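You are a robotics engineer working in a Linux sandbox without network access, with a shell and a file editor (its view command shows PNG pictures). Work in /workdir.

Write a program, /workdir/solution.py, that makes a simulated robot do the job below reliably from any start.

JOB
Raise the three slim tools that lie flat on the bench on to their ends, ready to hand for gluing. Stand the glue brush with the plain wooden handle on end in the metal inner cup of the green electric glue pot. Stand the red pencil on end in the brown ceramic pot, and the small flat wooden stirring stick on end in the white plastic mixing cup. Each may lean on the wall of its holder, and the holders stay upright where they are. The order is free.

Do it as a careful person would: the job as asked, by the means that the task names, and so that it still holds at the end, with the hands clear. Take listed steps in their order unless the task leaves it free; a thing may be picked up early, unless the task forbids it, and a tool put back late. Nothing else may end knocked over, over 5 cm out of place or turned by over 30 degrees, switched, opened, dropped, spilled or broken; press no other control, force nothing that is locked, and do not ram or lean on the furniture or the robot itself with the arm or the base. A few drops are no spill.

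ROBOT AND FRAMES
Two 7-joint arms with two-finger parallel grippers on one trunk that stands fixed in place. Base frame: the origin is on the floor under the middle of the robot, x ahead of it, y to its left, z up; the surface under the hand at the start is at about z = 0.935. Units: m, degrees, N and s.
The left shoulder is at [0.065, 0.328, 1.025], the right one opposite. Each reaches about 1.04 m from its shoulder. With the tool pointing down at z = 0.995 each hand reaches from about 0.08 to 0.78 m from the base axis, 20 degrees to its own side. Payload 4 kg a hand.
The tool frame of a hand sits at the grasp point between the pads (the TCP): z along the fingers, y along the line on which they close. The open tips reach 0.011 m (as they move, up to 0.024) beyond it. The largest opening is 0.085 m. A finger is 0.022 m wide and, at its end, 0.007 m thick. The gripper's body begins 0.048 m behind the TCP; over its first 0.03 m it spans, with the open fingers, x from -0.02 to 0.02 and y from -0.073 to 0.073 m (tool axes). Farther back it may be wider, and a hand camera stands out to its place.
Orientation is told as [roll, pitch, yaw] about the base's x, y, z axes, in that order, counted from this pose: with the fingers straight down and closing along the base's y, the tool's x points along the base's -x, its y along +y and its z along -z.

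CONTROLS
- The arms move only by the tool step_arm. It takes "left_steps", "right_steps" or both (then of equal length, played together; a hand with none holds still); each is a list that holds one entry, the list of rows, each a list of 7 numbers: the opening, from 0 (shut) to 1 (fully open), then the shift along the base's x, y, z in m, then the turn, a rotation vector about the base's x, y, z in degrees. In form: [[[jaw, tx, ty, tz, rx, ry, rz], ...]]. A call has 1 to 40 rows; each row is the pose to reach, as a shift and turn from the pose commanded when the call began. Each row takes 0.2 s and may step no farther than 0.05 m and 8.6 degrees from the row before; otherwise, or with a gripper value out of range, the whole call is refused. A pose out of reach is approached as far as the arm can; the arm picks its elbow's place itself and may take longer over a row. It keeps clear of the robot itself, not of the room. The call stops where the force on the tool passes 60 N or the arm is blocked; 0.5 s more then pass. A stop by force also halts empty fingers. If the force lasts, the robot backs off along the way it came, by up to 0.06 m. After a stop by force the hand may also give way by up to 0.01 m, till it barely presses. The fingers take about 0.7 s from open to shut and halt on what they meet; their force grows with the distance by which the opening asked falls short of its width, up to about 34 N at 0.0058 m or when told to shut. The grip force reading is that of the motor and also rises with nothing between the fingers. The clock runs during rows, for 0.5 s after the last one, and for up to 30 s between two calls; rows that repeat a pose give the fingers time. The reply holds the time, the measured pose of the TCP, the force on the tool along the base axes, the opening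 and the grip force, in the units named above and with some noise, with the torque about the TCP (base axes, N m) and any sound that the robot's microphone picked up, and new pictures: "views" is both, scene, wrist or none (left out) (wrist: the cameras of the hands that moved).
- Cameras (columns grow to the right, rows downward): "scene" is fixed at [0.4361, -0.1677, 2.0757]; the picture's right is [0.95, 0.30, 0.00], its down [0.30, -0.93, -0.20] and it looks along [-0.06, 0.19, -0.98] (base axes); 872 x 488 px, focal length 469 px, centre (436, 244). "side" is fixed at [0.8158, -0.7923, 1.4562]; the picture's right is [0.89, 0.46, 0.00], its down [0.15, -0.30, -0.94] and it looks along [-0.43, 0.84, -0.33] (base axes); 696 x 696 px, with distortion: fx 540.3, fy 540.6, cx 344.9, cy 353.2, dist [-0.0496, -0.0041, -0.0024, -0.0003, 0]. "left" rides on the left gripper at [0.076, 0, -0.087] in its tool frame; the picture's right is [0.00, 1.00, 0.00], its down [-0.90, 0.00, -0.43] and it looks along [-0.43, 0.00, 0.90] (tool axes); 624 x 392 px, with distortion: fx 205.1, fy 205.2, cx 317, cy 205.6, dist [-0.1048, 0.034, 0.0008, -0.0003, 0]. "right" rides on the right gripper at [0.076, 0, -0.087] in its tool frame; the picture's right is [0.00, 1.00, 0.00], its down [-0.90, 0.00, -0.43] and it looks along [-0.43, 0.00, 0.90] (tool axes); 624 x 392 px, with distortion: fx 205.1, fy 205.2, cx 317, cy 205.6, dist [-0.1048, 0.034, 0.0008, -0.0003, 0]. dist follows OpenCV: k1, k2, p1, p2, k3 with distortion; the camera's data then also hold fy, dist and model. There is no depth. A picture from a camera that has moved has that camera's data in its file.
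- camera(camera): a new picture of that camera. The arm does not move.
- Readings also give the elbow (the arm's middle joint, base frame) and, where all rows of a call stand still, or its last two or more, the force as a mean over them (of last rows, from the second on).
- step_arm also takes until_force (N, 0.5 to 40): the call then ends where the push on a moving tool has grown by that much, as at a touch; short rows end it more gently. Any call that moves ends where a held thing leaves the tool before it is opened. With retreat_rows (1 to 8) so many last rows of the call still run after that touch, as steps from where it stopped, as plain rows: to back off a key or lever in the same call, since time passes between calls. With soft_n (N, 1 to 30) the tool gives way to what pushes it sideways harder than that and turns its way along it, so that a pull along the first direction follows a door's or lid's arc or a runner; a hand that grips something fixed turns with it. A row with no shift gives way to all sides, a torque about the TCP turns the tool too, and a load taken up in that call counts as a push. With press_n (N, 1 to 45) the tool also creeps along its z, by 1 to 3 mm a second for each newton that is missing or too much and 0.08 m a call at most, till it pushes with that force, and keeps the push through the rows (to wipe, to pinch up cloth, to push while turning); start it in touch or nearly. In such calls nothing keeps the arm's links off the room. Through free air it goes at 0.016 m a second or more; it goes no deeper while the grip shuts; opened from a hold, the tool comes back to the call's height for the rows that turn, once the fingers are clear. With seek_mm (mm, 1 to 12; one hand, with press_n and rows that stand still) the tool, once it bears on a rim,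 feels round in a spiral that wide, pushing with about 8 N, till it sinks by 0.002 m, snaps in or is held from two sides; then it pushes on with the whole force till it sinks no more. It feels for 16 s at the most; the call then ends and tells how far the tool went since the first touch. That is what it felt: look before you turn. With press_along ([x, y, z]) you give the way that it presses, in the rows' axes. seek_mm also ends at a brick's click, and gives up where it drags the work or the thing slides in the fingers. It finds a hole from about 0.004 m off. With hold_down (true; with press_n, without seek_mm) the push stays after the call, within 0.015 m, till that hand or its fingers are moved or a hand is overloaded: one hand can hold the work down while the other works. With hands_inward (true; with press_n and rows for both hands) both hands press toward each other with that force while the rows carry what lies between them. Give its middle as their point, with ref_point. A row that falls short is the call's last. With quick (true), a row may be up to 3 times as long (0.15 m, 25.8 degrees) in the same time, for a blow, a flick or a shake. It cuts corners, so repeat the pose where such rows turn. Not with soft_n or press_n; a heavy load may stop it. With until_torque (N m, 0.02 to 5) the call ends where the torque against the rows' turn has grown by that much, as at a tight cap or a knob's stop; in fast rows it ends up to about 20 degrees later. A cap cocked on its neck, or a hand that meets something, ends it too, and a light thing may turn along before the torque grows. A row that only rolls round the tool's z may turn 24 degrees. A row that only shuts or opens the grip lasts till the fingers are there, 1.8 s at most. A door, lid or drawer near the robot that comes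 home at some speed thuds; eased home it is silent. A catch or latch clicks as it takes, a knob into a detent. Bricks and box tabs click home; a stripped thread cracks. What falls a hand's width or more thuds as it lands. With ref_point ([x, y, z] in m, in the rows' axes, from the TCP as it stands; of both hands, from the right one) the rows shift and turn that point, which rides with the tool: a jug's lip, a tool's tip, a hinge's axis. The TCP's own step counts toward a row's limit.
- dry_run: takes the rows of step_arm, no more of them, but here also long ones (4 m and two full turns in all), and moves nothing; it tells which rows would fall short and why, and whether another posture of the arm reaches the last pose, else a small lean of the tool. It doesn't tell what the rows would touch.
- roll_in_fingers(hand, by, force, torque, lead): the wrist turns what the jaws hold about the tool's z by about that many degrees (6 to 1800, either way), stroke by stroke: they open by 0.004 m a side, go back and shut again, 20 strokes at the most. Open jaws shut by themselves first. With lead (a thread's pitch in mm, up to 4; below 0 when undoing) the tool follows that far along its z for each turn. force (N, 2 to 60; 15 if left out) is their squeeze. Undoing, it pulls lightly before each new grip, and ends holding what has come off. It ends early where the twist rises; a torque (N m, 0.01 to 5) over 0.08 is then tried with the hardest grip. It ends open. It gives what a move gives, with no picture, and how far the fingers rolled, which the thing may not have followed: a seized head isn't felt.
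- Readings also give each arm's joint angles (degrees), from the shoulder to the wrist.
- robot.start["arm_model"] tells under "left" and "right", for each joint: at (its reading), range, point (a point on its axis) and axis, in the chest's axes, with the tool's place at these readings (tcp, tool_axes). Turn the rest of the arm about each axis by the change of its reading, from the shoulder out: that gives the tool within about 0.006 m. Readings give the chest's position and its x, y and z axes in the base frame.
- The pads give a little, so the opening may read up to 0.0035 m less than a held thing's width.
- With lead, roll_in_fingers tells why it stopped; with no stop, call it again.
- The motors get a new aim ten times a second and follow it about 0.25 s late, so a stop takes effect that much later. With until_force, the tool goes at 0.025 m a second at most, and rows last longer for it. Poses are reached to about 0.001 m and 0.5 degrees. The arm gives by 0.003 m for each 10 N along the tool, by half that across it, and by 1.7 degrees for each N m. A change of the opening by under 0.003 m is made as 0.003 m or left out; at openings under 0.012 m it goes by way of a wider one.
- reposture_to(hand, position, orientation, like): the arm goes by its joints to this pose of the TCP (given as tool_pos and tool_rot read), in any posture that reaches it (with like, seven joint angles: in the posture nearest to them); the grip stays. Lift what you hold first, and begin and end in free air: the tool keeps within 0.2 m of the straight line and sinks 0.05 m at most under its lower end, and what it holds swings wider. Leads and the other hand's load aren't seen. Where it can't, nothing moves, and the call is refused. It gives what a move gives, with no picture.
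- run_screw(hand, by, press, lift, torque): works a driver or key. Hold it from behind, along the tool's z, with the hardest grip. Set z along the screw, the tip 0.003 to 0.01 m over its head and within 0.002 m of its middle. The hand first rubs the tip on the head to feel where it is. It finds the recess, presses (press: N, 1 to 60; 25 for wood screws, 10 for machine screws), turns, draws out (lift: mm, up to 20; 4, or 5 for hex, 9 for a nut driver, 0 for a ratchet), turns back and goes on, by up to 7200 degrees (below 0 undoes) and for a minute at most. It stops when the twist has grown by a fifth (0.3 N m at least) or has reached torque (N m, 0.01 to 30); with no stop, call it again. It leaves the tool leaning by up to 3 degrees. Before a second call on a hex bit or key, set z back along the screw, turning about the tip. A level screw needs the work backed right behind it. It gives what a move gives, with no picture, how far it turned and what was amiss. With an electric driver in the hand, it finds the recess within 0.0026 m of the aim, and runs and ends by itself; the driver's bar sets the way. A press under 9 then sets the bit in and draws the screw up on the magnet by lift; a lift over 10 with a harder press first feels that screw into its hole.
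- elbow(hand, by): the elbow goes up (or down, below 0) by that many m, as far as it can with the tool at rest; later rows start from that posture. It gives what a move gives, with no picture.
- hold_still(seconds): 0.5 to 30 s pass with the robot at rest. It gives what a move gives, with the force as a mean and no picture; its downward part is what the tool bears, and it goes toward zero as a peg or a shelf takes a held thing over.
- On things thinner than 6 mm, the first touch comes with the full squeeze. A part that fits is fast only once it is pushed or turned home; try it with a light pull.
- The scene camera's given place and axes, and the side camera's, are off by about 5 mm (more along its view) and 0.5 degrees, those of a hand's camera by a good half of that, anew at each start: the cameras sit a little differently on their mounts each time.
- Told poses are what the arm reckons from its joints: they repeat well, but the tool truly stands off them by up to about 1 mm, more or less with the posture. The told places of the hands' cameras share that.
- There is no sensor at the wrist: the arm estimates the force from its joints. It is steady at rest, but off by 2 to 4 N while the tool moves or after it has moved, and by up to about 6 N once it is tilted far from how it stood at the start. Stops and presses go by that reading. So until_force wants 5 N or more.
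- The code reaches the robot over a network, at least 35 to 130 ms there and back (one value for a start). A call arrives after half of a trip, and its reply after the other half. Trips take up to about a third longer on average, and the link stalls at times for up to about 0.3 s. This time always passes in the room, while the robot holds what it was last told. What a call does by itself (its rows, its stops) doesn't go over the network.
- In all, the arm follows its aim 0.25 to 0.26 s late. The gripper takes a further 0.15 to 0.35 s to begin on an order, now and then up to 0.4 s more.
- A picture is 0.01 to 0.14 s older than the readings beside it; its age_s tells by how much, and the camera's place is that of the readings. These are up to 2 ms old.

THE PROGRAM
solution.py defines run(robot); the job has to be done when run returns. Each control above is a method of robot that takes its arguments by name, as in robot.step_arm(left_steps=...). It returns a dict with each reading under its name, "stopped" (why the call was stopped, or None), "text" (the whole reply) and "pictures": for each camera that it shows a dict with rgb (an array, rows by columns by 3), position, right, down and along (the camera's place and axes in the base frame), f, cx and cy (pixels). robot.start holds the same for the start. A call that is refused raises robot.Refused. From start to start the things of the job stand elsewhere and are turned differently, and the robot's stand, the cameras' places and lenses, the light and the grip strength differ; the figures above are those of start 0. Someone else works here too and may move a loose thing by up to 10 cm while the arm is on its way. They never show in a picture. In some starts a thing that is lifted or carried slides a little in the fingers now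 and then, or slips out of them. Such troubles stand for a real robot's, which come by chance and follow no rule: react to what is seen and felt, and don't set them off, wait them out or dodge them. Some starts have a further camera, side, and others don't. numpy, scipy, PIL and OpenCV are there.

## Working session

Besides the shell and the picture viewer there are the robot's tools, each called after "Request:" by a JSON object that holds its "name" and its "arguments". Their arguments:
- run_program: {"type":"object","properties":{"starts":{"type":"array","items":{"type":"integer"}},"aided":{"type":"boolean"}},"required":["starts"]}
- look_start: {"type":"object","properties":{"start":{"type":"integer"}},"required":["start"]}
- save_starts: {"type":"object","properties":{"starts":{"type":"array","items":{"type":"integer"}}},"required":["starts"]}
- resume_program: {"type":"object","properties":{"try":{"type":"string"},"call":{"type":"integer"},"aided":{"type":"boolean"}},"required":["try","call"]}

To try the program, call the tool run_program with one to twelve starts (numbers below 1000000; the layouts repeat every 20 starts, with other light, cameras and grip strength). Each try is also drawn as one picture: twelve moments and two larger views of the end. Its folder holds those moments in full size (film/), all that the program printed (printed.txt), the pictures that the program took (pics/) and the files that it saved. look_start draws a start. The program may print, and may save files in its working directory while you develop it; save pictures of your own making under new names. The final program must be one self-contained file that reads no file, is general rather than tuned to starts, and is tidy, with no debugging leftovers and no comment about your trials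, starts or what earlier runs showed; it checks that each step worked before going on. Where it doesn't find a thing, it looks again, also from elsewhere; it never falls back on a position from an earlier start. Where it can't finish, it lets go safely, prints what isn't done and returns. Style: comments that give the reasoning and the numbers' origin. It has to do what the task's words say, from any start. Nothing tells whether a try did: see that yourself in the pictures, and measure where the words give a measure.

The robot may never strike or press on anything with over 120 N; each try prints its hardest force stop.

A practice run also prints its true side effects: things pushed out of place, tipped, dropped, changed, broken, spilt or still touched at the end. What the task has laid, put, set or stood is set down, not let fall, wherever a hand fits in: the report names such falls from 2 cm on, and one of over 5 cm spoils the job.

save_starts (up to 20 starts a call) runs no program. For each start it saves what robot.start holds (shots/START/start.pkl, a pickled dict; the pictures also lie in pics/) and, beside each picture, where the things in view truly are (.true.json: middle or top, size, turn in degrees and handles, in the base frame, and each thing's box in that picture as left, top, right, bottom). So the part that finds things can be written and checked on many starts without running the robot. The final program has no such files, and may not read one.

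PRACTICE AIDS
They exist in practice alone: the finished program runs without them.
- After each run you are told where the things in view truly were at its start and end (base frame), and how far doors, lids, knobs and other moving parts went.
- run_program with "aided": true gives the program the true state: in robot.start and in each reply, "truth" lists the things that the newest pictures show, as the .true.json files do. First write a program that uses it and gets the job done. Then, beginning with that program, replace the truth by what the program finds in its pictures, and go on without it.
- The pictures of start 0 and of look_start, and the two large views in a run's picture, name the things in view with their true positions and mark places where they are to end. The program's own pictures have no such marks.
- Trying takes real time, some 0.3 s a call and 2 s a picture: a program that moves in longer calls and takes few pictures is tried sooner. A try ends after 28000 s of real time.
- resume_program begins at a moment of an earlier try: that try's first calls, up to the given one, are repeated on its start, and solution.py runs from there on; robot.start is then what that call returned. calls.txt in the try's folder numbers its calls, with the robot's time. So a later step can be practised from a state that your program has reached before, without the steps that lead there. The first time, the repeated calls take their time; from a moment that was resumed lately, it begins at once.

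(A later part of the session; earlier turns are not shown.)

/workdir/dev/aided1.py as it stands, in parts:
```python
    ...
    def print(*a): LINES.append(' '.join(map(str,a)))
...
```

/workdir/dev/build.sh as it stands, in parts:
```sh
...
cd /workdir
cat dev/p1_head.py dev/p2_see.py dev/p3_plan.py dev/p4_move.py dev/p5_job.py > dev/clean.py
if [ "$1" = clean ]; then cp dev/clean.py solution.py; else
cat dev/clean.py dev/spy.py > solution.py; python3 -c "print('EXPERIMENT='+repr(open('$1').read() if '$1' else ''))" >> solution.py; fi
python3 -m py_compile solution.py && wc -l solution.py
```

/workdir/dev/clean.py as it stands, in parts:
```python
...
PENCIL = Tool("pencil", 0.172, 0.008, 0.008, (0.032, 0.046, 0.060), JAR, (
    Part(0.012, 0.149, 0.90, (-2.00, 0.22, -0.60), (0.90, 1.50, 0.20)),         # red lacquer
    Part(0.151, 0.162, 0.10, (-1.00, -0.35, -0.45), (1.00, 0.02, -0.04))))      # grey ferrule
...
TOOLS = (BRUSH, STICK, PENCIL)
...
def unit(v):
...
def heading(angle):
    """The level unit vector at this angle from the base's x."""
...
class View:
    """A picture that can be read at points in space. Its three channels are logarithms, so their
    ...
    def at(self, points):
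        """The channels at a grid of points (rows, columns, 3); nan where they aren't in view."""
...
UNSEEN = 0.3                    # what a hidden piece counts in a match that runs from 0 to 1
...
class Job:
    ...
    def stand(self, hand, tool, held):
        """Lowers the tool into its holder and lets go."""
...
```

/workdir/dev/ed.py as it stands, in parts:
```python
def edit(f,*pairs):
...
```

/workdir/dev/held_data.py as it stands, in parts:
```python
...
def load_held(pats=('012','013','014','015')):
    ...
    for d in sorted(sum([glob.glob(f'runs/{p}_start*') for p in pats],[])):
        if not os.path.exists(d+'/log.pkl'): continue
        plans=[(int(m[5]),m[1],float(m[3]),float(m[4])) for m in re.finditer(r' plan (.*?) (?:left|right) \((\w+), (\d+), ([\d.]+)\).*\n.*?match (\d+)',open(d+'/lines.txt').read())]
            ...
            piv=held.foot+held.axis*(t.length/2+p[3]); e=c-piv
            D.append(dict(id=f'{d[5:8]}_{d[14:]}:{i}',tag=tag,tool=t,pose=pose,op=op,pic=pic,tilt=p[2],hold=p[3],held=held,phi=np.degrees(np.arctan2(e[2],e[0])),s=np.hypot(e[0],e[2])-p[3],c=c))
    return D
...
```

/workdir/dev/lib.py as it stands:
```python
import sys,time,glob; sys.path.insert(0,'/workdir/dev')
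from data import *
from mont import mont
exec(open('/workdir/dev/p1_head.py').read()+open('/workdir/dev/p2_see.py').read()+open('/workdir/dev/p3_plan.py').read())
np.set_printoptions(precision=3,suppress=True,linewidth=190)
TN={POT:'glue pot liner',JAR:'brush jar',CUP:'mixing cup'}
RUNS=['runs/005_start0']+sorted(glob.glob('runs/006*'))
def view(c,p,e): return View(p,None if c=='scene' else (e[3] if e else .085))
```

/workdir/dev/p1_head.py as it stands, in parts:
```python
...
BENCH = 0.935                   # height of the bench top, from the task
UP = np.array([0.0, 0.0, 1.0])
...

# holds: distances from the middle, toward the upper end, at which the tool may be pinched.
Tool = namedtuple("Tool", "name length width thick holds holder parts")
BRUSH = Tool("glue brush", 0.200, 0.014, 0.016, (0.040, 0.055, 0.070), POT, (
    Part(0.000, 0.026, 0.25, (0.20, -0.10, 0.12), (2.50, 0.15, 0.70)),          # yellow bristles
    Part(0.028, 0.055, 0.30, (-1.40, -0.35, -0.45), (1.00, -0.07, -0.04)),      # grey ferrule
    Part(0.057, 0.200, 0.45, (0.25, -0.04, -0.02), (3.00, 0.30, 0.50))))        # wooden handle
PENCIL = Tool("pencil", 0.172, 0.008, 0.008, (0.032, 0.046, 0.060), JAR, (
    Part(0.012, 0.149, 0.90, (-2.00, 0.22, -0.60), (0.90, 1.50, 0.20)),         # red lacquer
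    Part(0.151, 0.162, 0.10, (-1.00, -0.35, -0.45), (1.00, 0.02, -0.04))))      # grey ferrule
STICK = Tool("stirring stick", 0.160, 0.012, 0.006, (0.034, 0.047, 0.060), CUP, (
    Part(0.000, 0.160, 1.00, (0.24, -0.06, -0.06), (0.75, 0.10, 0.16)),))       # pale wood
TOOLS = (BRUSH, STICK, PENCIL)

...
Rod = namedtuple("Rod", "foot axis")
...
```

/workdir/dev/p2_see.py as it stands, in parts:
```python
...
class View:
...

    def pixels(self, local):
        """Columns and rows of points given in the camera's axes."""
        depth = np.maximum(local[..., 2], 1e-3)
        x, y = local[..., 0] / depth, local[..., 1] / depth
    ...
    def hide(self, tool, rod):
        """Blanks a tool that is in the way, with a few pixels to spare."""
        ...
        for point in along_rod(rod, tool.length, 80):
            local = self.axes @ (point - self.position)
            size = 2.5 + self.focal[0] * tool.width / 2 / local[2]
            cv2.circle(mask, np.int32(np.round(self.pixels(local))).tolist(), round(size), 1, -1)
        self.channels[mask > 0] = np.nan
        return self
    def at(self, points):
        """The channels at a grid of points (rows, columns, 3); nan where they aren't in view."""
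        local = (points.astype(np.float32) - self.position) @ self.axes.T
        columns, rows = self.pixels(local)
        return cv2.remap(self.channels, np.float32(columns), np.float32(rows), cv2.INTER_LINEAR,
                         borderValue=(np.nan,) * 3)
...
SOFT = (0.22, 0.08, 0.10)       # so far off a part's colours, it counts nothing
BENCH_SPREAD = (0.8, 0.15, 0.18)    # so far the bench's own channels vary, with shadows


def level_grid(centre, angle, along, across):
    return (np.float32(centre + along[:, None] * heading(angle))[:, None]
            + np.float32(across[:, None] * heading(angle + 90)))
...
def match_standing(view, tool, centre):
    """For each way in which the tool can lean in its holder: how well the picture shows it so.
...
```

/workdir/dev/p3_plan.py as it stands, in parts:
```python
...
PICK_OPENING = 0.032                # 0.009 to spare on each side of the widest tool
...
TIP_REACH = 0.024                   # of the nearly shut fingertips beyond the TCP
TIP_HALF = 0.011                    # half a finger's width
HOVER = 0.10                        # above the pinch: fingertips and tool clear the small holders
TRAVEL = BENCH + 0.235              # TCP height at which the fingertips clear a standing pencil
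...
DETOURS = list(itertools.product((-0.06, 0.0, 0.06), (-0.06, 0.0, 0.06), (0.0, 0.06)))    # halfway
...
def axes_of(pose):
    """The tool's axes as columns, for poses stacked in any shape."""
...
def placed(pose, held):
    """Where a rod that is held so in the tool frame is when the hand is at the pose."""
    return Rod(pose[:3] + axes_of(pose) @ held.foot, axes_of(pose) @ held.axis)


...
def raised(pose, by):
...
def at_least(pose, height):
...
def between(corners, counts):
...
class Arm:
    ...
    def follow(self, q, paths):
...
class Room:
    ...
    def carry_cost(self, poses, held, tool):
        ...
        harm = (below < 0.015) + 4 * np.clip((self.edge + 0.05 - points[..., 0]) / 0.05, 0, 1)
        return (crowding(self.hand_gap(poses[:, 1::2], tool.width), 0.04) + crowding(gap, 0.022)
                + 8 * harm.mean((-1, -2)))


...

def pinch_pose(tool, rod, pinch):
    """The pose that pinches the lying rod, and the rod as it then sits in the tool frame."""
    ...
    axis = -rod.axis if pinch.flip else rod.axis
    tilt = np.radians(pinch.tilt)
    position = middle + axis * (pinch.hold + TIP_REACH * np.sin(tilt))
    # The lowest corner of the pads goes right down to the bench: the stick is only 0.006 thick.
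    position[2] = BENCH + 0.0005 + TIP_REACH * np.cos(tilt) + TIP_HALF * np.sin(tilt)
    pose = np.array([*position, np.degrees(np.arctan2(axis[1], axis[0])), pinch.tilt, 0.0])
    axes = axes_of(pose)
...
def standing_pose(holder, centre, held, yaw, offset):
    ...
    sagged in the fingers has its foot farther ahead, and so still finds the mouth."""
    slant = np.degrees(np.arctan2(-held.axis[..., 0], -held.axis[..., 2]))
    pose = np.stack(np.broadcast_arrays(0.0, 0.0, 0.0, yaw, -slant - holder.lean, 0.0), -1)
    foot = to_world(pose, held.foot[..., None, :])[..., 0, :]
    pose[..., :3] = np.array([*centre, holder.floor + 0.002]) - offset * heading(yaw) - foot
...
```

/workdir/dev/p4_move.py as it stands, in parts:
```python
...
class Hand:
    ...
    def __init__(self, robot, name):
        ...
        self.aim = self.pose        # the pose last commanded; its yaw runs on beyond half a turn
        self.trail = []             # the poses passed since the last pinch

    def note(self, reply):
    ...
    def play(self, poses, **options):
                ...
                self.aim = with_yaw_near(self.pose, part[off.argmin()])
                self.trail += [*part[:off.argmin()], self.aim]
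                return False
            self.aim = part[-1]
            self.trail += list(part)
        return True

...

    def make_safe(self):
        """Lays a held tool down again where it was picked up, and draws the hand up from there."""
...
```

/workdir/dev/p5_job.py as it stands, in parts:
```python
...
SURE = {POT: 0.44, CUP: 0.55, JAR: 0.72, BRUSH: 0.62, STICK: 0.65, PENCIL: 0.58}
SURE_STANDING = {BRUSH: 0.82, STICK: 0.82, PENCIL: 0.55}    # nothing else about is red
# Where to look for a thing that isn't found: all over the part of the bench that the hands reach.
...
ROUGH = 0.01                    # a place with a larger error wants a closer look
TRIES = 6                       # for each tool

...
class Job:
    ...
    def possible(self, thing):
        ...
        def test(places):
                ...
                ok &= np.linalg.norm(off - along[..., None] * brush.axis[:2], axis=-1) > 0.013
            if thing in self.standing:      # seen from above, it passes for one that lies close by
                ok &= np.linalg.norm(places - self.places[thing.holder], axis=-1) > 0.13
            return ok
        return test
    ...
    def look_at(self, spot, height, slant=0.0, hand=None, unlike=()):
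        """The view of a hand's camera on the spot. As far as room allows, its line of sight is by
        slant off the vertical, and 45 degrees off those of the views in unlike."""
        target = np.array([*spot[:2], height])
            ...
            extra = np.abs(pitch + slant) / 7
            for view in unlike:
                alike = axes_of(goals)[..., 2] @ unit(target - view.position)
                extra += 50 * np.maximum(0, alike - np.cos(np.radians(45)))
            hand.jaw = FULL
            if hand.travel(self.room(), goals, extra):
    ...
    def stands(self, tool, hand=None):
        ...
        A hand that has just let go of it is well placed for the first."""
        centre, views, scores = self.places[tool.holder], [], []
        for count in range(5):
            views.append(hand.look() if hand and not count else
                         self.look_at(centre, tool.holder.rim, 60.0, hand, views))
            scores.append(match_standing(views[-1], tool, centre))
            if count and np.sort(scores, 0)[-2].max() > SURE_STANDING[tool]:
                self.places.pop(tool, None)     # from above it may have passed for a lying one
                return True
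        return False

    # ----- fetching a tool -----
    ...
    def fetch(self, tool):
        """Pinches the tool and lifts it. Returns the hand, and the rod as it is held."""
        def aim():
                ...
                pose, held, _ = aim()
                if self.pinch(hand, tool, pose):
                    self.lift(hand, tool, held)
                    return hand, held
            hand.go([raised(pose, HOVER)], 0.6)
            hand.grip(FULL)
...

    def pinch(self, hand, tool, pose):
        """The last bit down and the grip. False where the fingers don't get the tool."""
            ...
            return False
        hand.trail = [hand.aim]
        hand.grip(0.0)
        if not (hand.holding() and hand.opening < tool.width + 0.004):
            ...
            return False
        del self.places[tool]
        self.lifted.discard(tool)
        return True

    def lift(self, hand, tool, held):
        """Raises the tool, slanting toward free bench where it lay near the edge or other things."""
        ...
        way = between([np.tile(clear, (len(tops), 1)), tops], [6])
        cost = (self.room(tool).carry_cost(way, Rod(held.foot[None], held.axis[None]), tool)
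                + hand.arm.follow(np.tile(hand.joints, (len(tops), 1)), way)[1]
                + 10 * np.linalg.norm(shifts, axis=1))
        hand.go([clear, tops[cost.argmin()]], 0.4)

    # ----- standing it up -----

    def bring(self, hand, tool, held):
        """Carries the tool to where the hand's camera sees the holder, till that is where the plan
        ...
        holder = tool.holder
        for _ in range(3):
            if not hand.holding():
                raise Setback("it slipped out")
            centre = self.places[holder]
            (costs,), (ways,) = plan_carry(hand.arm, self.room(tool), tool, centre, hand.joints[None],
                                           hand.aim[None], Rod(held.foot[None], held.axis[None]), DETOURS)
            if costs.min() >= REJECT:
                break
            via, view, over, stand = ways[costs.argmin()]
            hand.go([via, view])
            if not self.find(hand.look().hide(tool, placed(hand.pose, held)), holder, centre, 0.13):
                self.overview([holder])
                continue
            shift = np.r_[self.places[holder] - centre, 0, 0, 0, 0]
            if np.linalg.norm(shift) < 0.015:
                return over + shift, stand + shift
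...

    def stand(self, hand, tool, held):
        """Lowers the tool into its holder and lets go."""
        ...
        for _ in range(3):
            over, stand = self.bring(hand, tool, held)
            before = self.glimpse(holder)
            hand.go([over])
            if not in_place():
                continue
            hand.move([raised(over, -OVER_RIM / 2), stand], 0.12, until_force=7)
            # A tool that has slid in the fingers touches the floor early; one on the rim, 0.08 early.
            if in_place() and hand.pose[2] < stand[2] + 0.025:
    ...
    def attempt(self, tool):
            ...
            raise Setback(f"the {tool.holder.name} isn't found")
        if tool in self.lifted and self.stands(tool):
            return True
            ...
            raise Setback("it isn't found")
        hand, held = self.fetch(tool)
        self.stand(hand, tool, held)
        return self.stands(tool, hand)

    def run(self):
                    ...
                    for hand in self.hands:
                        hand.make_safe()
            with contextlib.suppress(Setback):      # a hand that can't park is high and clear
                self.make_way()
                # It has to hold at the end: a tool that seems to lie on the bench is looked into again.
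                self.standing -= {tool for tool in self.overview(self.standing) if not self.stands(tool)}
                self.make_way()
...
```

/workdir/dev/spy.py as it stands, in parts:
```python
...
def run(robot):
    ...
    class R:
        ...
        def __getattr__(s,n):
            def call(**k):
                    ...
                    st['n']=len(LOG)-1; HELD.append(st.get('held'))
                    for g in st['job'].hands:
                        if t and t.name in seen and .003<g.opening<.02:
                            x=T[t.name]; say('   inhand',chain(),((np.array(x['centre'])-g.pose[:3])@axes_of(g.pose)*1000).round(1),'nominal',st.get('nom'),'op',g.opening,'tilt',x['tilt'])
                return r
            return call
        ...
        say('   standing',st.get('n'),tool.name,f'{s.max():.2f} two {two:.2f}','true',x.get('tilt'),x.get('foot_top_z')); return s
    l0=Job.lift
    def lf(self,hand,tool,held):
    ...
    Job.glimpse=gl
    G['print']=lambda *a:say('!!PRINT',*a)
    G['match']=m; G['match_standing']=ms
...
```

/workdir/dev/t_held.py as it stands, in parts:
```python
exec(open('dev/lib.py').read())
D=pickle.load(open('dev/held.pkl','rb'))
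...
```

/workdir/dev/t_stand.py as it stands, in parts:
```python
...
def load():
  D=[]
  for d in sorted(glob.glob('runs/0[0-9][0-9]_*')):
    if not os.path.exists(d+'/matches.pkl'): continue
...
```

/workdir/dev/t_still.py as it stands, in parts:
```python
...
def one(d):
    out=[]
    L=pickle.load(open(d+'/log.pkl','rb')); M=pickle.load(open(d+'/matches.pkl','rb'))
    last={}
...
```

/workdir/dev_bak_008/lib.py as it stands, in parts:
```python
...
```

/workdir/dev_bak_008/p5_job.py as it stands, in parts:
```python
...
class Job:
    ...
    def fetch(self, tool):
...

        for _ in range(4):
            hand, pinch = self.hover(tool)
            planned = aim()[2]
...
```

View /workdir/pics/a.png

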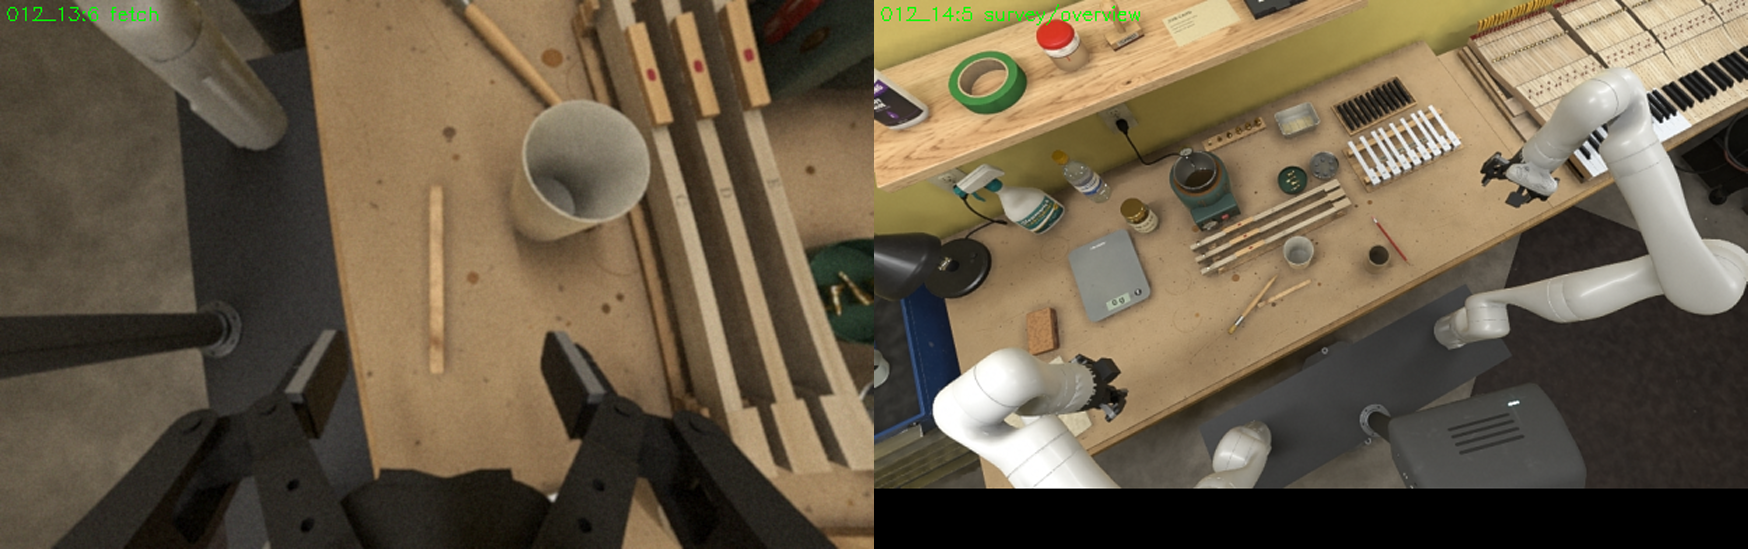

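```bash
cd /workdir; cat > dev/t_stand2.py <<'E'
exec(open('dev/lib.py').read())
import os
def load():
  D=[]
  for d in sorted(glob.glob('runs/0[0-9][0-9]_*')):
    if not os.path.exists(d+'/matches.pkl'): continue
    for i,(tag,n,h,pose,op,pic,T) in enumerate(pickle.load(open(d+'/log.pkl','rb'))):
        if not h or 'bring' in tag or (0.003<op<.02): continue
        v=View(pic,op)
        for t in TOOLS:
            if TN[t.holder] not in T or t.name not in T or T[TN[t.holder]]['tilt']>5: continue
            c=np.array(T[TN[t.holder]]['centre'][:2]); rim=np.array([*c,t.holder.rim])
            pts=rim+np.array([[0,0,0],[0,0,.05]]+[[*(t.holder.radius*heading(a))[:2],0] for a in (0.,90.,180.,270.)])
            dist=np.linalg.norm(rim-v.position)
            if dist>.33 or np.isnan(v.at(pts[None]))[0,[0,2,3,4,5]].any(): continue
            x=T[t.name]; up=x['centre'][2]>.98 and np.linalg.norm(x['centre'][:2]-c)<.08
            if up and ('stands' not in tag or n!=t.name): continue
            if t is not PENCIL: D.append((f'{d[5:8]}_{d[14:]}',i,t.name,pic,op,c,bool(up)))
  return D
if not os.path.exists('dev/stand.pkl') or 'new' in sys.argv: pickle.dump(load(),open('dev/stand.pkl','wb'))
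D=pickle.load(open('dev/stand.pkl','rb'))
def ms(view, tool, centre):
    holder = tool.holder
    inner = holder.radius - tool.width / 2
    ring = heading(np.arange(0, 360, 6.0))
    disc = np.array([[x, y, 0] for x, y in itertools.product(np.linspace(-1, 1, 15), repeat=2) if np.hypot(x, y) <= 1])
    rest = np.repeat(np.array([*centre, holder.rim]) + inner * ring, len(disc), 0)
    foot = np.tile(np.array([*centre, holder.floor]) + inner * disc, (len(ring), 1))
    axis = unit(rest - foot)
    steps = np.linspace(0.003, tool.length - 0.025 - np.linalg.norm(rest - foot, axis=1), 12).T
    points = rest[:, None] + steps[..., None] * axis[:, None]
    across = np.cross(axis, unit(rest - view.position))[:, None]
    side, scale, scores = unit(across), np.float32([0.25, 0.10, 0.10]), []
    ch=view.channels[::4,::4]; med=np.nanmedian(ch[...,1]); warm=np.nanpercentile(ch[...,1]+ch[...,2],(10,30))
    for error in (-0.003, 0.0, 0.003):
        middle, *flanks = (view.at(points + side * (error + k * (tool.width / 2 + 0.003))) for k in (0, 1, -1))
        apart = np.minimum(*[np.linalg.norm((middle - flank) / scale, axis=-1) for flank in flanks])
        drift = np.linalg.norm((middle - middle[:, 5:6]) / scale, axis=-1)
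        fit = np.clip(np.minimum(apart, 2.5 - drift), 0, 1); r=middle[...,1]; w=r+middle[...,2]
        scores.append([np.nan_to_num(fit*k, nan=UNSEEN).mean(1) for k in (r>med-.03,r>med,r>med+.03,(r>med-.03)&(w>warm[0]+.1),(r>med-.03)&(w>warm[1]),(r>med-.03)&(w>warm[1]+.08))])
    return np.max(scores, 0) * (np.linalg.norm(across[:, 0], axis=1) > 0.5)
G={}
for r,i,n,pic,op,c,up in D:
    t=[t for t in TOOLS if t.name==n][0]; v=View(pic,op); G.setdefault((n,up,r),[]).append((unit(np.array([*c,t.holder.rim])-v.position),ms(v,t,c)))
res={}
for (n,up,r),L in G.items():
    s=[np.minimum(a[1],b[1]).max(1) for a,b in itertools.combinations(L,2) if a[0]@b[0]<np.cos(np.radians(20))]
    if s: res.setdefault((n,up),[]).append(np.max(s,0))
for k,R in sorted(res.items()):
    R=np.sort(R,0); print(k,len(R)); print(R[:4] if k[1] else R[::-1][:4])
E
time python dev/t_stand2.py 2>&1 | grep -v Warn
```

```text
('glue brush', False) 5
[[0.747 0.611 0.381 0.722 0.624 0.585]
 [0.605 0.575 0.358 0.605 0.605 0.579]
 [0.559 0.4   0.27  0.559 0.463 0.463]
 [0.489 0.393 0.15  0.489 0.457 0.457]]
('glue brush', True) 29
[[0.783 0.783 0.769 0.783 0.783 0.76 ]
 [0.902 0.892 0.892 0.902 0.892 0.769]
 [0.904 0.904 0.904 0.904 0.893 0.892]
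 [0.95  0.931 0.917 0.95  0.904 0.897]]
('stirring stick', False) 26
[[0.758 0.712 0.712 0.758 0.758 0.758]
 [0.721 0.711 0.627 0.721 0.709 0.628]
 [0.71  0.666 0.611 0.71  0.682 0.627]
 [0.709 0.632 0.576 0.709 0.669 0.623]]
('stirring stick', True) 28
[[0.8   0.739 0.712 0.8   0.8   0.739]
 [0.917 0.917 0.917 0.917 0.917 0.917]
 [0.917 0.917 0.917 0.917 0.917 0.917]
 [0.948 0.917 0.917 0.948 0.917 0.917]]
real	1m2.996s
user	0m57.642s
sys	0m8.121s
```

```bash
cd /workdir; cp -r dev dev_bak_015; rm dev_bak_015/*.pkl; python - <<'E'
import sys; sys.path.insert(0,'dev')
from ed import *
edit('dev/p1_head.py',
('''# holds: distances from the middle, toward the upper end, at which the tool may be pinched.
Tool = namedtuple("Tool", "name length width thick holds holder parts")''',
'''# A mark is a sharp change of colour that shows on the tool in the hand: so far from the end that
# hangs down, the channels change by about this much toward that end.
Mark = namedtuple("Mark", "at change")

# holds: distances from the middle, toward the upper end, at which the tool may be pinched.
Tool = namedtuple("Tool", "name length width thick holds holder parts marks")'''),
('''(3.00, 0.30, 0.50))))        # wooden handle
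''','''(3.00, 0.30, 0.50))),        # wooden handle
    (Mark(0.056, (0, -0.20, -0.25)), Mark(0.027, (0, 0.05, 0.40))))             # the ferrule's ends
'''),
('''(1.00, 0.02, -0.04))))      # grey ferrule
''','''(1.00, 0.02, -0.04))),      # grey ferrule
    (Mark(0.017, (0, -0.80, 0)),))                                              # either end of the red
'''),
('''(0.75, 0.10, 0.16)),))       # pale wood
''','''(0.75, 0.10, 0.16)),),       # pale wood
    (Mark(0.000, (0, -0.15, -0.25)),))                                          # its very end
'''))
edit('dev/p2_see.py',
('''    def pixels(self, local):
        """Columns and rows of points given in the camera's axes."""
''','''    def pixels(self, points):
        """The columns and rows at which points show."""
        local = (points.astype(np.float32) - self.position) @ self.axes.T
'''),
('''            local = self.axes @ (point - self.position)
            size = 2.5 + self.focal[0] * tool.width / 2 / local[2]
            cv2.circle(mask, np.int32(np.round(self.pixels(local))).tolist(), round(size), 1, -1)
''','''            size = 2.5 + self.focal[0] * tool.width / 2 / (self.axes[2] @ (point - self.position))
            cv2.circle(mask, np.int32(np.round(self.pixels(point))).tolist(), round(size), 1, -1)
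'''),
('''        local = (points.astype(np.float32) - self.position) @ self.axes.T
        columns, rows = self.pixels(local)
''','''        columns, rows = self.pixels(points)
'''),
('''BENCH_SPREAD = (0.8, 0.15, 0.18)    # so far the bench's own channels vary, with shadows
''','''BENCH_SPREAD = (0.8, 0.15, 0.18)    # so far the bench's own channels vary, with shadows
DISTINCT = np.float32([0.25, 0.10, 0.10])   # channels so far apart are surely of different things
# An upright tool is at least so much redder than a picture's median; the pot's thermometer isn't.
REDDER = {BRUSH: 0.03, STICK: -0.03, PENCIL: 0.25}
'''),
('''    side, scale, scores = unit(across), np.float32([0.25, 0.10, 0.10]), []
    least_red = np.nanmedian(view.channels[..., 1]) + (0.25 if tool is PENCIL else -0.03)
''','''    side, scores = unit(across), []
    least_red = np.nanmedian(view.channels[..., 1]) + REDDER[tool]
'''),
('(middle - flank) / scale','(middle - flank) / DISTINCT'),('(middle - middle[:, 5:6]) / scale','(middle - middle[:, 5:6]) / DISTINCT'))
open('dev/p2_see.py','a').write('''
def match_held(view, tool, rods):
    """How well a hand's picture shows the tool in its fingers as each of the rods. The fingers
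    keep it in the camera's own plane, so it runs up the middle of the picture whatever it does;
    what tells is the rows at which its marks show."""
    above = cv2.blur(view.channels, (3, 1))[:int(view.centre[1])]       # the fingers end lower down
    columns = int(view.centre[0]) + np.arange(-10, 11)
    flank = round(view.focal[0] * (tool.width / 2 + 0.003) / 0.11)      # it is never nearer than 0.11
    middle, score = above[:, columns], 0
    apart = np.minimum(*[np.linalg.norm((middle - above[:, columns + k]) / DISTINCT, axis=-1)
                         for k in (flank, -flank)])
    for mark in tool.marks:
        level = middle @ mark.change / np.dot(mark.change, mark.change)     # rises by 1 at the mark
        rise = ndimage.gaussian_filter(-level, (1.5, 1), order=(1, 0))
        fit = rise / (np.abs(rise) + 0.1)
        fit[0] = 0.4            # for a mark beyond the picture's top: half of a clear one
        if mark is tool.marks[0]:       # up to it there is a plain strip, and no farther
            plain = np.clip(np.minimum(apart, 3 * (0.8 - level + np.median(level[-60:], 0))), 0, 1)
            fit += np.cumsum(plain[::-1] - 0.5, 0)[::-1] / 80
        rows = view.pixels(rods.foot + mark.at * rods.axis)[1]
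        score = score + fit[np.clip(np.int32(np.round(rows)), 0, len(above) - 1)]
    return score.max(-1)

''')
edit('dev/p3_plan.py',
('''    return Rod(pose[:3] + axes_of(pose) @ held.foot, axes_of(pose) @ held.axis)
''','''    return Rod(pose[:3] + held.foot @ axes_of(pose).T, held.axis @ axes_of(pose).T)


def slant_of(held):
    """The pitch of the hand at which a held rod lies level."""
    return np.degrees(np.arctan2(-held.axis[..., 2], -held.axis[..., 0]))


def shifted(held, swing, slide):
    """The held rod after it has swung away from the hand about the pads, and slid out of them."""
    reach = -held.foot[0] / held.axis[0]
    angle = np.radians(slant_of(held) + swing)
    axis = -np.stack([np.cos(angle), 0 * angle, np.sin(angle)], -1)
    return Rod(held.foot + reach * held.axis - np.expand_dims(reach + slide, -1) * axis, axis)
'''),
('''    slant = np.degrees(np.arctan2(-held.axis[..., 0], -held.axis[..., 2]))
    pose = np.stack(np.broadcast_arrays(0.0, 0.0, 0.0, yaw, -slant - holder.lean, 0.0), -1)
''','''    pitch = slant_of(held) - 90 - holder.lean
    pose = np.stack(np.broadcast_arrays(0.0, 0.0, 0.0, yaw, pitch, 0.0), -1)
'''),
('''        return (crowding(self.hand_gap(poses[:, 1::2], tool.width), 0.04) + crowding(gap, 0.022)
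                + 8 * harm.mean((-1, -2)))
''','''        # Should it sag by some 35 degrees on the way, it had better not sweep a holder along.
        sag = 0.6 * np.linalg.norm(points[..., :2] - poses[..., None, :2], axis=-1, keepdims=True)
        sagged = np.maximum(0, self.gaps(points - sag * UP).min((-1, -2)))
        return (crowding(self.hand_gap(poses[:, 1::2], tool.width), 0.04) + crowding(gap, 0.022)
                + 8 * harm.mean((-1, -2)) + 0.3 * crowding(sagged, 0.015))
'''),
('''    tilt = np.radians(pinch.tilt)
    position = middle + axis * (pinch.hold + TIP_REACH * np.sin(tilt))
    # The lowest corner of the pads goes right down to the bench: the stick is only 0.006 thick.
    position[2] = BENCH + 0.0005 + TIP_REACH * np.cos(tilt) + TIP_HALF * np.sin(tilt)
''','''    position = middle + axis * (pinch.hold + TIP_REACH * np.sin(np.radians(pinch.tilt)))
    position[2] = pinch_height(pinch.tilt)
'''),
('''def pinch_pose(tool, rod, pinch):''','''def pinch_height(tilt):
    """The lowest corner of the pads goes right down to the bench: the stick is only 0.006 thick."""
    return BENCH + 0.0005 + TIP_REACH * np.cos(np.radians(tilt)) + TIP_HALF * np.sin(np.radians(tilt))


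def pinch_pose(tool, rod, pinch):'''))
edit('dev/p4_move.py',
('''        self.trail = []             # the poses passed since the last pinch
''','''        self.pinched = self.held = None     # a tool in the tool frame: as it was gripped, and now
'''),
('''                self.trail += [*part[:off.argmin()], self.aim]
''',''),('''            self.trail += list(part)
''',''))
between('dev/p4_move.py','    def make_safe',None,'''    def gauge(self, view, tool, held, swings, slides):
        """Of the ways in which the held rod may have shifted, the least that the view bears out."""
        swing, slide = np.meshgrid(swings, slides)
        score = match_held(view, tool, placed(self.pose, shifted(held, swing, slide)))
        best = np.argmax(score - 0.002 * np.abs(swing) - 6 * np.abs(slide))
        return shifted(held, swing.flat[best], slide.flat[best])

    def has_sagged(self, tool, view):
        """Whether the tool has shifted in the fingers by more than the view can err; if so, that
        is noted. By its weight it can only swing down and slide out."""
        if not self.holding():
            raise Setback("it slipped out")
        held = self.gauge(view, tool, self.pinched, np.arange(-2.0, 60.0), np.arange(-0.002, 0.025, 0.001))
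        if np.linalg.norm(held.foot - self.held.foot) < 0.008:
            return False
        self.held = held
        return True

    def put_down(self, room, tool):
        """Lays the held tool on the bench again, where it and the hand have the most room."""
        # Tilted farther, the palm would near the bench; the bench then swings the tool back.
        tilt = min(slant_of(self.held), 35.0)
        goals = np.array([[x, y, pinch_height(tilt), yaw, tilt, 0.0] for x, y, yaw in itertools.product(
            np.linspace(room.edge, room.clutter, 6)[1:-1], np.arange(-0.42, 0.43, 0.07), self.turns())])
        start = np.tile(self.aim, (len(goals), 1))
        corners = [at_least(start, TRAVEL + 0.05), at_least(goals, TRAVEL + 0.05), raised(goals, 0.025)]
        way = between([start, *corners], [2, 16, 8])
        cost = (self.arm.follow(np.tile(self.joints, (len(goals), 1)), way)[1]
                + room.carry_cost(way, Rod(*(v[None] for v in self.held)), tool)
                + np.abs(goals[:, 3] - start[:, 3]) / 90)
        if self.move([corner[cost.argmin()] for corner in corners], 0.7):
            self.move([goals[cost.argmin()]], 0.1, until_force=8)

    def make_safe(self, room, tool):
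        """Sets down what the hand holds, and draws it up from the bench."""
        if self.holding():
            self.put_down(room, tool)
        if self.jaw == 0:
            self.grip(PICK_OPENING)
        self.move([at_least(self.aim, BENCH + HOVER + TIP_REACH)], 0.5)


''')
edit('dev/p5_job.py',
('SURE_STANDING = {BRUSH: 0.82, STICK: 0.82, PENCIL: 0.55}    # nothing else about is red','SURE_STANDING = {BRUSH: 0.65, STICK: 0.82, PENCIL: 0.55}    # the stick is most like its background'),
('TRIES = 6  ','TRIES = 8  '),
('''            if thing in self.standing:      # seen from above, it passes for one that lies close by
                ok &= np.linalg.norm(places - self.places[thing.holder], axis=-1) > 0.13
''','''            if thing in self.standing:      # seen from above, it passes for one that lies close by
                ok &= np.linalg.norm(places - self.places[thing.holder], axis=-1) > CLOSE_BY
'''),
('''TRIES = 8  ''','''CLOSE_BY = 0.13                 # so far from its holder, the scene camera may see a standing tool
TRIES = 8  '''),
('''        centre, views, scores = self.places[tool.holder], [], []
        for count in range(5):
            views.append(hand.look() if hand and not count else
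                         self.look_at(centre, tool.holder.rim, 60.0, hand, views))
            scores.append(match_standing(views[-1], tool, centre))
            if count and np.sort(scores, 0)[-2].max() > SURE_STANDING[tool]:
                self.places.pop(tool, None)     # from above it may have passed for a lying one
                return True
        return False
''','''        rim, earlier = np.array([*self.places[tool.holder], tool.holder.rim]), []
        for count in range(5):
            view = (hand.look() if hand and not count else
                    self.look_at(rim, rim[2], 60.0, hand, [line for line, _ in earlier]))
            line, score = unit(rim - view.position), match_standing(view, tool, rim[:2])
            if any(line @ other < np.cos(np.radians(20)) and np.minimum(score, old).max() > SURE_STANDING[tool]
                   for other, old in earlier):
                self.places.pop(tool, None)     # from above it may have passed for a lying one
                return True
            earlier.append((line, score))
        return False

    def lies(self, tool):
        """Whether a hand's camera bears out that the tool lies on the bench, clear of its holder."""
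        if tool not in self.places:
            return False
        place = self.places[tool][:2]
        return (np.linalg.norm(place - self.places[tool.holder]) > CLOSE_BY
                and self.find(self.look_at(place, BENCH), tool, place, 0.04))
'''),
('''        slant off the vertical, and 45 degrees off those of the views in unlike."""''','''        slant off the vertical, and 45 degrees off the lines in unlike."""'''),
('''            for view in unlike:
                alike = axes_of(goals)[..., 2] @ unit(target - view.position)
                extra += 50 * np.maximum(0, alike - np.cos(np.radians(45)))
''','''            for line in unlike:
                extra += 50 * np.maximum(0, axes_of(goals)[..., 2] @ line - np.cos(np.radians(45)))
'''),
('''        """Pinches the tool and lifts it. Returns the hand, and the rod as it is held."""''','''        """Pinches the tool and lifts it. Returns the hand."""'''),
('''                if self.pinch(hand, tool, pose):
                    self.lift(hand, tool, held)
                    return hand, held
''','''                if self.pinch(hand, tool, pose, held):
                    self.lift(hand, tool)
                    return hand
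'''),
('def pinch(self, hand, tool, pose):','def pinch(self, hand, tool, pose, held):'),
('''        hand.trail = [hand.aim]
''',''),
('''        del self.places[tool]
''','''        # It still lies flat, so its marks tell just where along it the fingers are.
        hand.pinched = hand.held = hand.gauge(hand.look(), tool, held, 0.0, np.arange(-0.015, 0.0151, 0.001))
        del self.places[tool]
'''),
('def lift(self, hand, tool, held):','def lift(self, hand, tool):'),
('carry_cost(way, Rod(held.foot[None], held.axis[None]), tool)','carry_cost(way, Rod(*(v[None] for v in hand.held)), tool)'),
('''        hand.go([clear, tops[cost.argmin()]], 0.4)
''','''        hand.go([clear, tops[cost.argmin()]], 0.4)
        if hand.has_sagged(tool, hand.look()):      # its foot hangs down among the holders
            hand.go([at_least(hand.aim, TRAVEL)], 0.6)
'''),
('def bring(self, hand, tool, held):','def bring(self, hand, tool):'),
('''        for _ in range(3):
            if not hand.holding():
                raise Setback("it slipped out")
            centre =''','''        for _ in range(4):
            centre ='''),
('hand.aim[None], Rod(held.foot[None], held.axis[None]), DETOURS)','hand.aim[None], Rod(*(v[None] for v in hand.held)), DETOURS)'),
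('''            via, view, over, stand = ways[costs.argmin()]
            hand.go([via, view])
            if not self.find(hand.look().hide(tool, placed(hand.pose, held)), holder, centre, 0.13):
''','''            via, viewing, over, stand = ways[costs.argmin()]
            hand.go([via, viewing])
            view = hand.look()
            sagged = hand.has_sagged(tool, view)
            if not self.find(view.hide(tool, placed(hand.pose, hand.held)), holder, centre, 0.13):
'''),
('if np.linalg.norm(shift) < 0.015:','if np.linalg.norm(shift) < 0.015 and not sagged:'),
('def stand(self, hand, tool, held):','def stand(self, hand, tool):'),
('''            if not hand.holding():
                raise Setback("it slipped out")
            now =''','''            now ='''),
('self.bring(hand, tool, held)','self.bring(hand, tool)'),
('''            if not in_place():
                continue
''','''            if hand.has_sagged(tool, hand.look()) or not in_place():
                continue
'''),
('''            # A tool that has slid in''','''            if not hand.holding():
                raise Setback("it slipped out")
            # A tool that has slid in'''),
('if tool in self.lifted and self.stands(tool):','if tool in self.lifted and not self.lies(tool) and self.stands(tool):'),
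('''        hand, held = self.fetch(tool)
        self.stand(hand, tool, held)
''','''        hand = self.fetch(tool)
        self.stand(hand, tool)
'''),
('hand.make_safe()','hand.make_safe(self.room(tool), tool)'),
('if not self.stands(tool)}','if self.lies(tool)}'),
("# It has to hold at the end: a tool that seems to lie on the bench is looked into again.","# It has to hold at the end: a tool that turns out to lie on the bench is done again."))
between('dev/spy.py','    l0=Job.lift',"    G['print']",'''    ga=Hand.gauge
    def gg(self,view,tool,held,sw,sl):
        r=ga(self,view,tool,held,sw,sl); c=(np.array(T[tool.name]['centre'])-self.pose[:3])@axes_of(self.pose); e=r.foot+r.axis*tool.length/2
        d=np.linalg.norm((c-e)[::2]); say('   gauge',st.get('n'),chain(),f'slant {slant_of(r):.0f} (from {slant_of(held):.0f}) foot moved {1000*np.linalg.norm(r.foot-held.foot):.0f} centre err',(1000*(e-c)).round(0),'!!GAUGE' if d>.009 else '!!SAG' if np.linalg.norm(r.foot-held.foot)>.008 and np.ndim(sw) else ''); return r
    Hand.gauge=gg
''')
between('dev/spy.py',"                    for g in st['job'].hands:","                return r","")
E
bash dev/build.sh; python -c "import ast;ast.parse(open('/workdir/solution.py').read())"; cat dev/build.sh dev/x_lift.py; time python dev/t_plan.py 0 1 | tail -30
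```

```text
1296 solution.py
#!/bin/bash
cd /workdir
cat dev/p1_head.py dev/p2_see.py dev/p3_plan.py dev/p4_move.py dev/p5_job.py > dev/clean.py
if [ "$1" = clean ]; then cp dev/clean.py solution.py; else
cat dev/clean.py dev/spy.py > solution.py; python3 -c "print('EXPERIMENT='+repr(open('$1').read() if '$1' else ''))" >> solution.py; fi
python3 -m py_compile solution.py && wc -l solution.py
def run(robot):
    np.set_printoptions(precision=4,suppress=True,linewidth=200)
    h=Hand(robot,'left'); h.jaw=0
    def rep(r):
        x=[t for t in r.get('truth',[]) if t['name']=='glue brush']
        h.note(r)
        print(r['clock'],r['left_opening'],r['left_gripper_force'],r['left_ft_force'],h.pose,x and (((np.array(x[0]['centre'])-h.pose[:3])@axes_of(h.pose)*1000).round(1),x[0]['tilt']),r['stopped'])
    rep(robot.start)
    for i in range(8):
        p=raised(h.aim,.012)
        r=robot.step_arm(**h.rows(between([h.aim,p],[2])),views='wrist'); h.aim=p; rep(r)
        if r['stopped']: break
    for i in range(4):
        r=robot.step_arm(**h.rows(between([h.aim,h.aim],[20])),views='wrist'); rep(r)
17/0 glue b [('l', 27.7)] (False, 15, 0.04) [  0.3     0.233 180.   ] holder [0.725 0.15 ] gap [0.051] t 1.0
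18/0 glue b [('l', 28.8)] (False, 30, 0.04) [  0.35    0.183 180.   ] holder [0.775 0.1  ] gap [0.046] t 1.4
19/0 glue b [('l', 33.7)] (False, 15, 0.04) [  0.35    0.233 180.   ] holder [0.775 0.15 ] gap [0.051] t 1.1
19/0 stirri [('l', 28.4), ('r', 21.4)] (True, 15, 0.034) [  0.45  -0.08 -80.  ] holder [0.429 0.089] gap [0.009] t 1.5
0/1 glue b [('l', 27.5)] (False, 15, 0.04) [  0.383   0.228 185.788] holder [0.775 0.15 ] gap [0.038] t 1.6
1/1 glue b [('l', 44.1)] (False, 0, 0.055) [  0.239   0.307 197.088] holder [0.725 0.15 ] gap [0.011] t 0.7
2/1 glue b [('l', 35.2)] (False, 15, 0.04) [  0.215   0.262 199.43 ] holder [0.675 0.2  ] gap [0.009] t 1.1
2/1 stirri [('l', 22.2), ('r', 26.0)] (True, 15, 0.047) [  0.204   0.072 104.833] holder [0.353 0.192] gap [0.037] t 2.2
3/1 glue b [('l', 44.0)] (False, 15, 0.04) [  0.308   0.284 160.921] holder [0.725 0.15 ] gap [0.051] t 0.8
4/1 glue b [('l', 22.0)] (False, 30, 0.04) [  0.323   0.21  195.233] holder [0.775 0.1  ] gap [0.019] t 1.8
5/1 glue b [('l', 29.7)] (False, 30, 0.04) [  0.425   0.229 155.804] holder [0.775 0.15 ] gap [0.046] t 1.3
6/1 glue b [('l', 40.7)] (False, 30, 0.055) [  0.411   0.169 158.328] holder [0.775 0.1  ] gap [0.016] t 1.5
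7/1 glue b [('l', 39.8)] (False, 15, 0.07) [  0.359   0.179 160.032] holder [0.725 0.1  ] gap [0.051] t 0.8
8/1 glue b [('l', 24.3)] (False, 15, 0.04) [  0.189   0.167 157.074] holder [0.675 0.15 ] gap [0.033] t 0.6
9/1 glue b [('l', 31.1)] (False, 15, 0.04) [  0.307   0.152 161.67 ] holder [0.775 0.1  ] gap [0.049] t 1.4
9/1 stirri [('l', 22.4), ('r', 34.8)] (False, 15, 0.06) [  0.35    0.223 174.558] holder [0.456 0.093] gap [0.051] t 1.3
9/1 pencil NONE [ 0.509 -0.234 97.615]
10/1 glue b [('l', 23.6)] (False, 15, 0.04) [  0.304   0.298 202.581] holder [0.725 0.15 ] gap [0.051] t 1.3
11/1 glue b [('l', 30.9)] (False, 15, 0.04) [  0.32    0.269 180.358] holder [0.725 0.15 ] gap [0.051] t 0.8
11/1 stirri [('l', 24.8), ('r', 20.5)] (False, 15, 0.06) [   0.27    -0.069 -125.446] holder [0.412 0.129] gap [0.045] t 2.4
13/1 glue b [('l', 48.8)] (False, 15, 0.04) [  0.32    0.261 158.686] holder [0.725 0.15 ] gap [0.051] t 0.9
13/1 stirri [('l', 24.9), ('r', 27.4)] (True, 15, 0.06) [  0.238   0.008 -71.069] holder [0.41  0.032] gap [0.051] t 2.5
14/1 glue b [('l', 40.8)] (False, 15, 0.07) [  0.351   0.296 176.003] holder [0.725 0.15 ] gap [0.051] t 0.7
15/1 glue b [('l', 24.7)] (False, 15, 0.04) [  0.237   0.185 182.65 ] holder [0.725 0.15 ] gap [0.051] t 1.0
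15/1 stirri [('l', 41.1), ('r', 33.0)] (False, 30, 0.034) [   0.326    0.054 -175.962] holder [0.387 0.12 ] gap [0.001] t 1.5
16/1 glue b [('l', 20.2)] (False, 30, 0.04) [  0.28    0.204 207.431] holder [0.675 0.15 ] gap [0.046] t 1.6
16/1 stirri [('l', 33.0), ('r', 39.5)] (False, 15, 0.034) [   0.19    -0.078 -189.223] holder [0.363 0.014] gap [0.035] t 1.9
17/1 glue b [('l', 21.1)] (False, 15, 0.04) [  0.35    0.309 186.244] holder [0.725 0.15 ] gap [0.051] t 1.1
18/1 glue b [('l', 38.2)] (False, 30, 0.07) [  0.419   0.149 176.264] holder [0.775 0.1  ] gap [0.023] t 1.5
19/1 stirri [('l', 23.8)] (True, 30, 0.034) [   0.452   -0.12  -108.567] holder [0.429 0.089] gap [0.009] t 1.1
real	1m50.881s
user	3m32.543s
sys	0m2.247s
```

```bash
cd /workdir; cat > dev/x_sag.py <<'E'
def _x(say,robot):
    rng=np.random.default_rng(int(robot.start['pictures']['scene']['rgb'].sum())%100000)
    l0=Job.lift; seen=set()
    def lift(self,hand,tool):
        tilt=hand.aim[4]; room=self.room(tool); slide=rng.choice([0,0,.008])
        for d in (rng.choice([10,18,26,34]),18,10,0):
            t2=tilt+d; p=hand.aim.copy(); p[4]=t2; p[2]=pinch_height(t2)
            p[:3]+=heading(p[3])*(TIP_REACH*(np.sin(np.radians(t2))-np.sin(np.radians(tilt)))+slide)
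            q,c=hand.arm.follow(hand.joints[None],between([hand.aim,p,raised(p,.1)],[3,3])[None])
            if t2<=50 and room.hand_gap(p[None],.03)>.004 and c[0]<15: break
        say('!!X tilt',tool.name,tilt,'by',d,'slide',slide)
        hand.grip(.025); hand.move([raised(hand.aim,.004),raised(p,.004),p],.3); hand.grip(0.)
        l0(self,hand,tool)
    Job.lift=lift
    b0=Job.bring
    def bring(self,hand,tool):
        r=b0(self,hand,tool)
        if tool not in seen and rng.random()<.35:
            seen.add(tool); raise Setback('X forced')
        seen.add(tool); return r
    Job.bring=bring
_x(say,robot)
E
bash dev/build.sh dev/x_sag.py
```

```text
1296 solution.py
```

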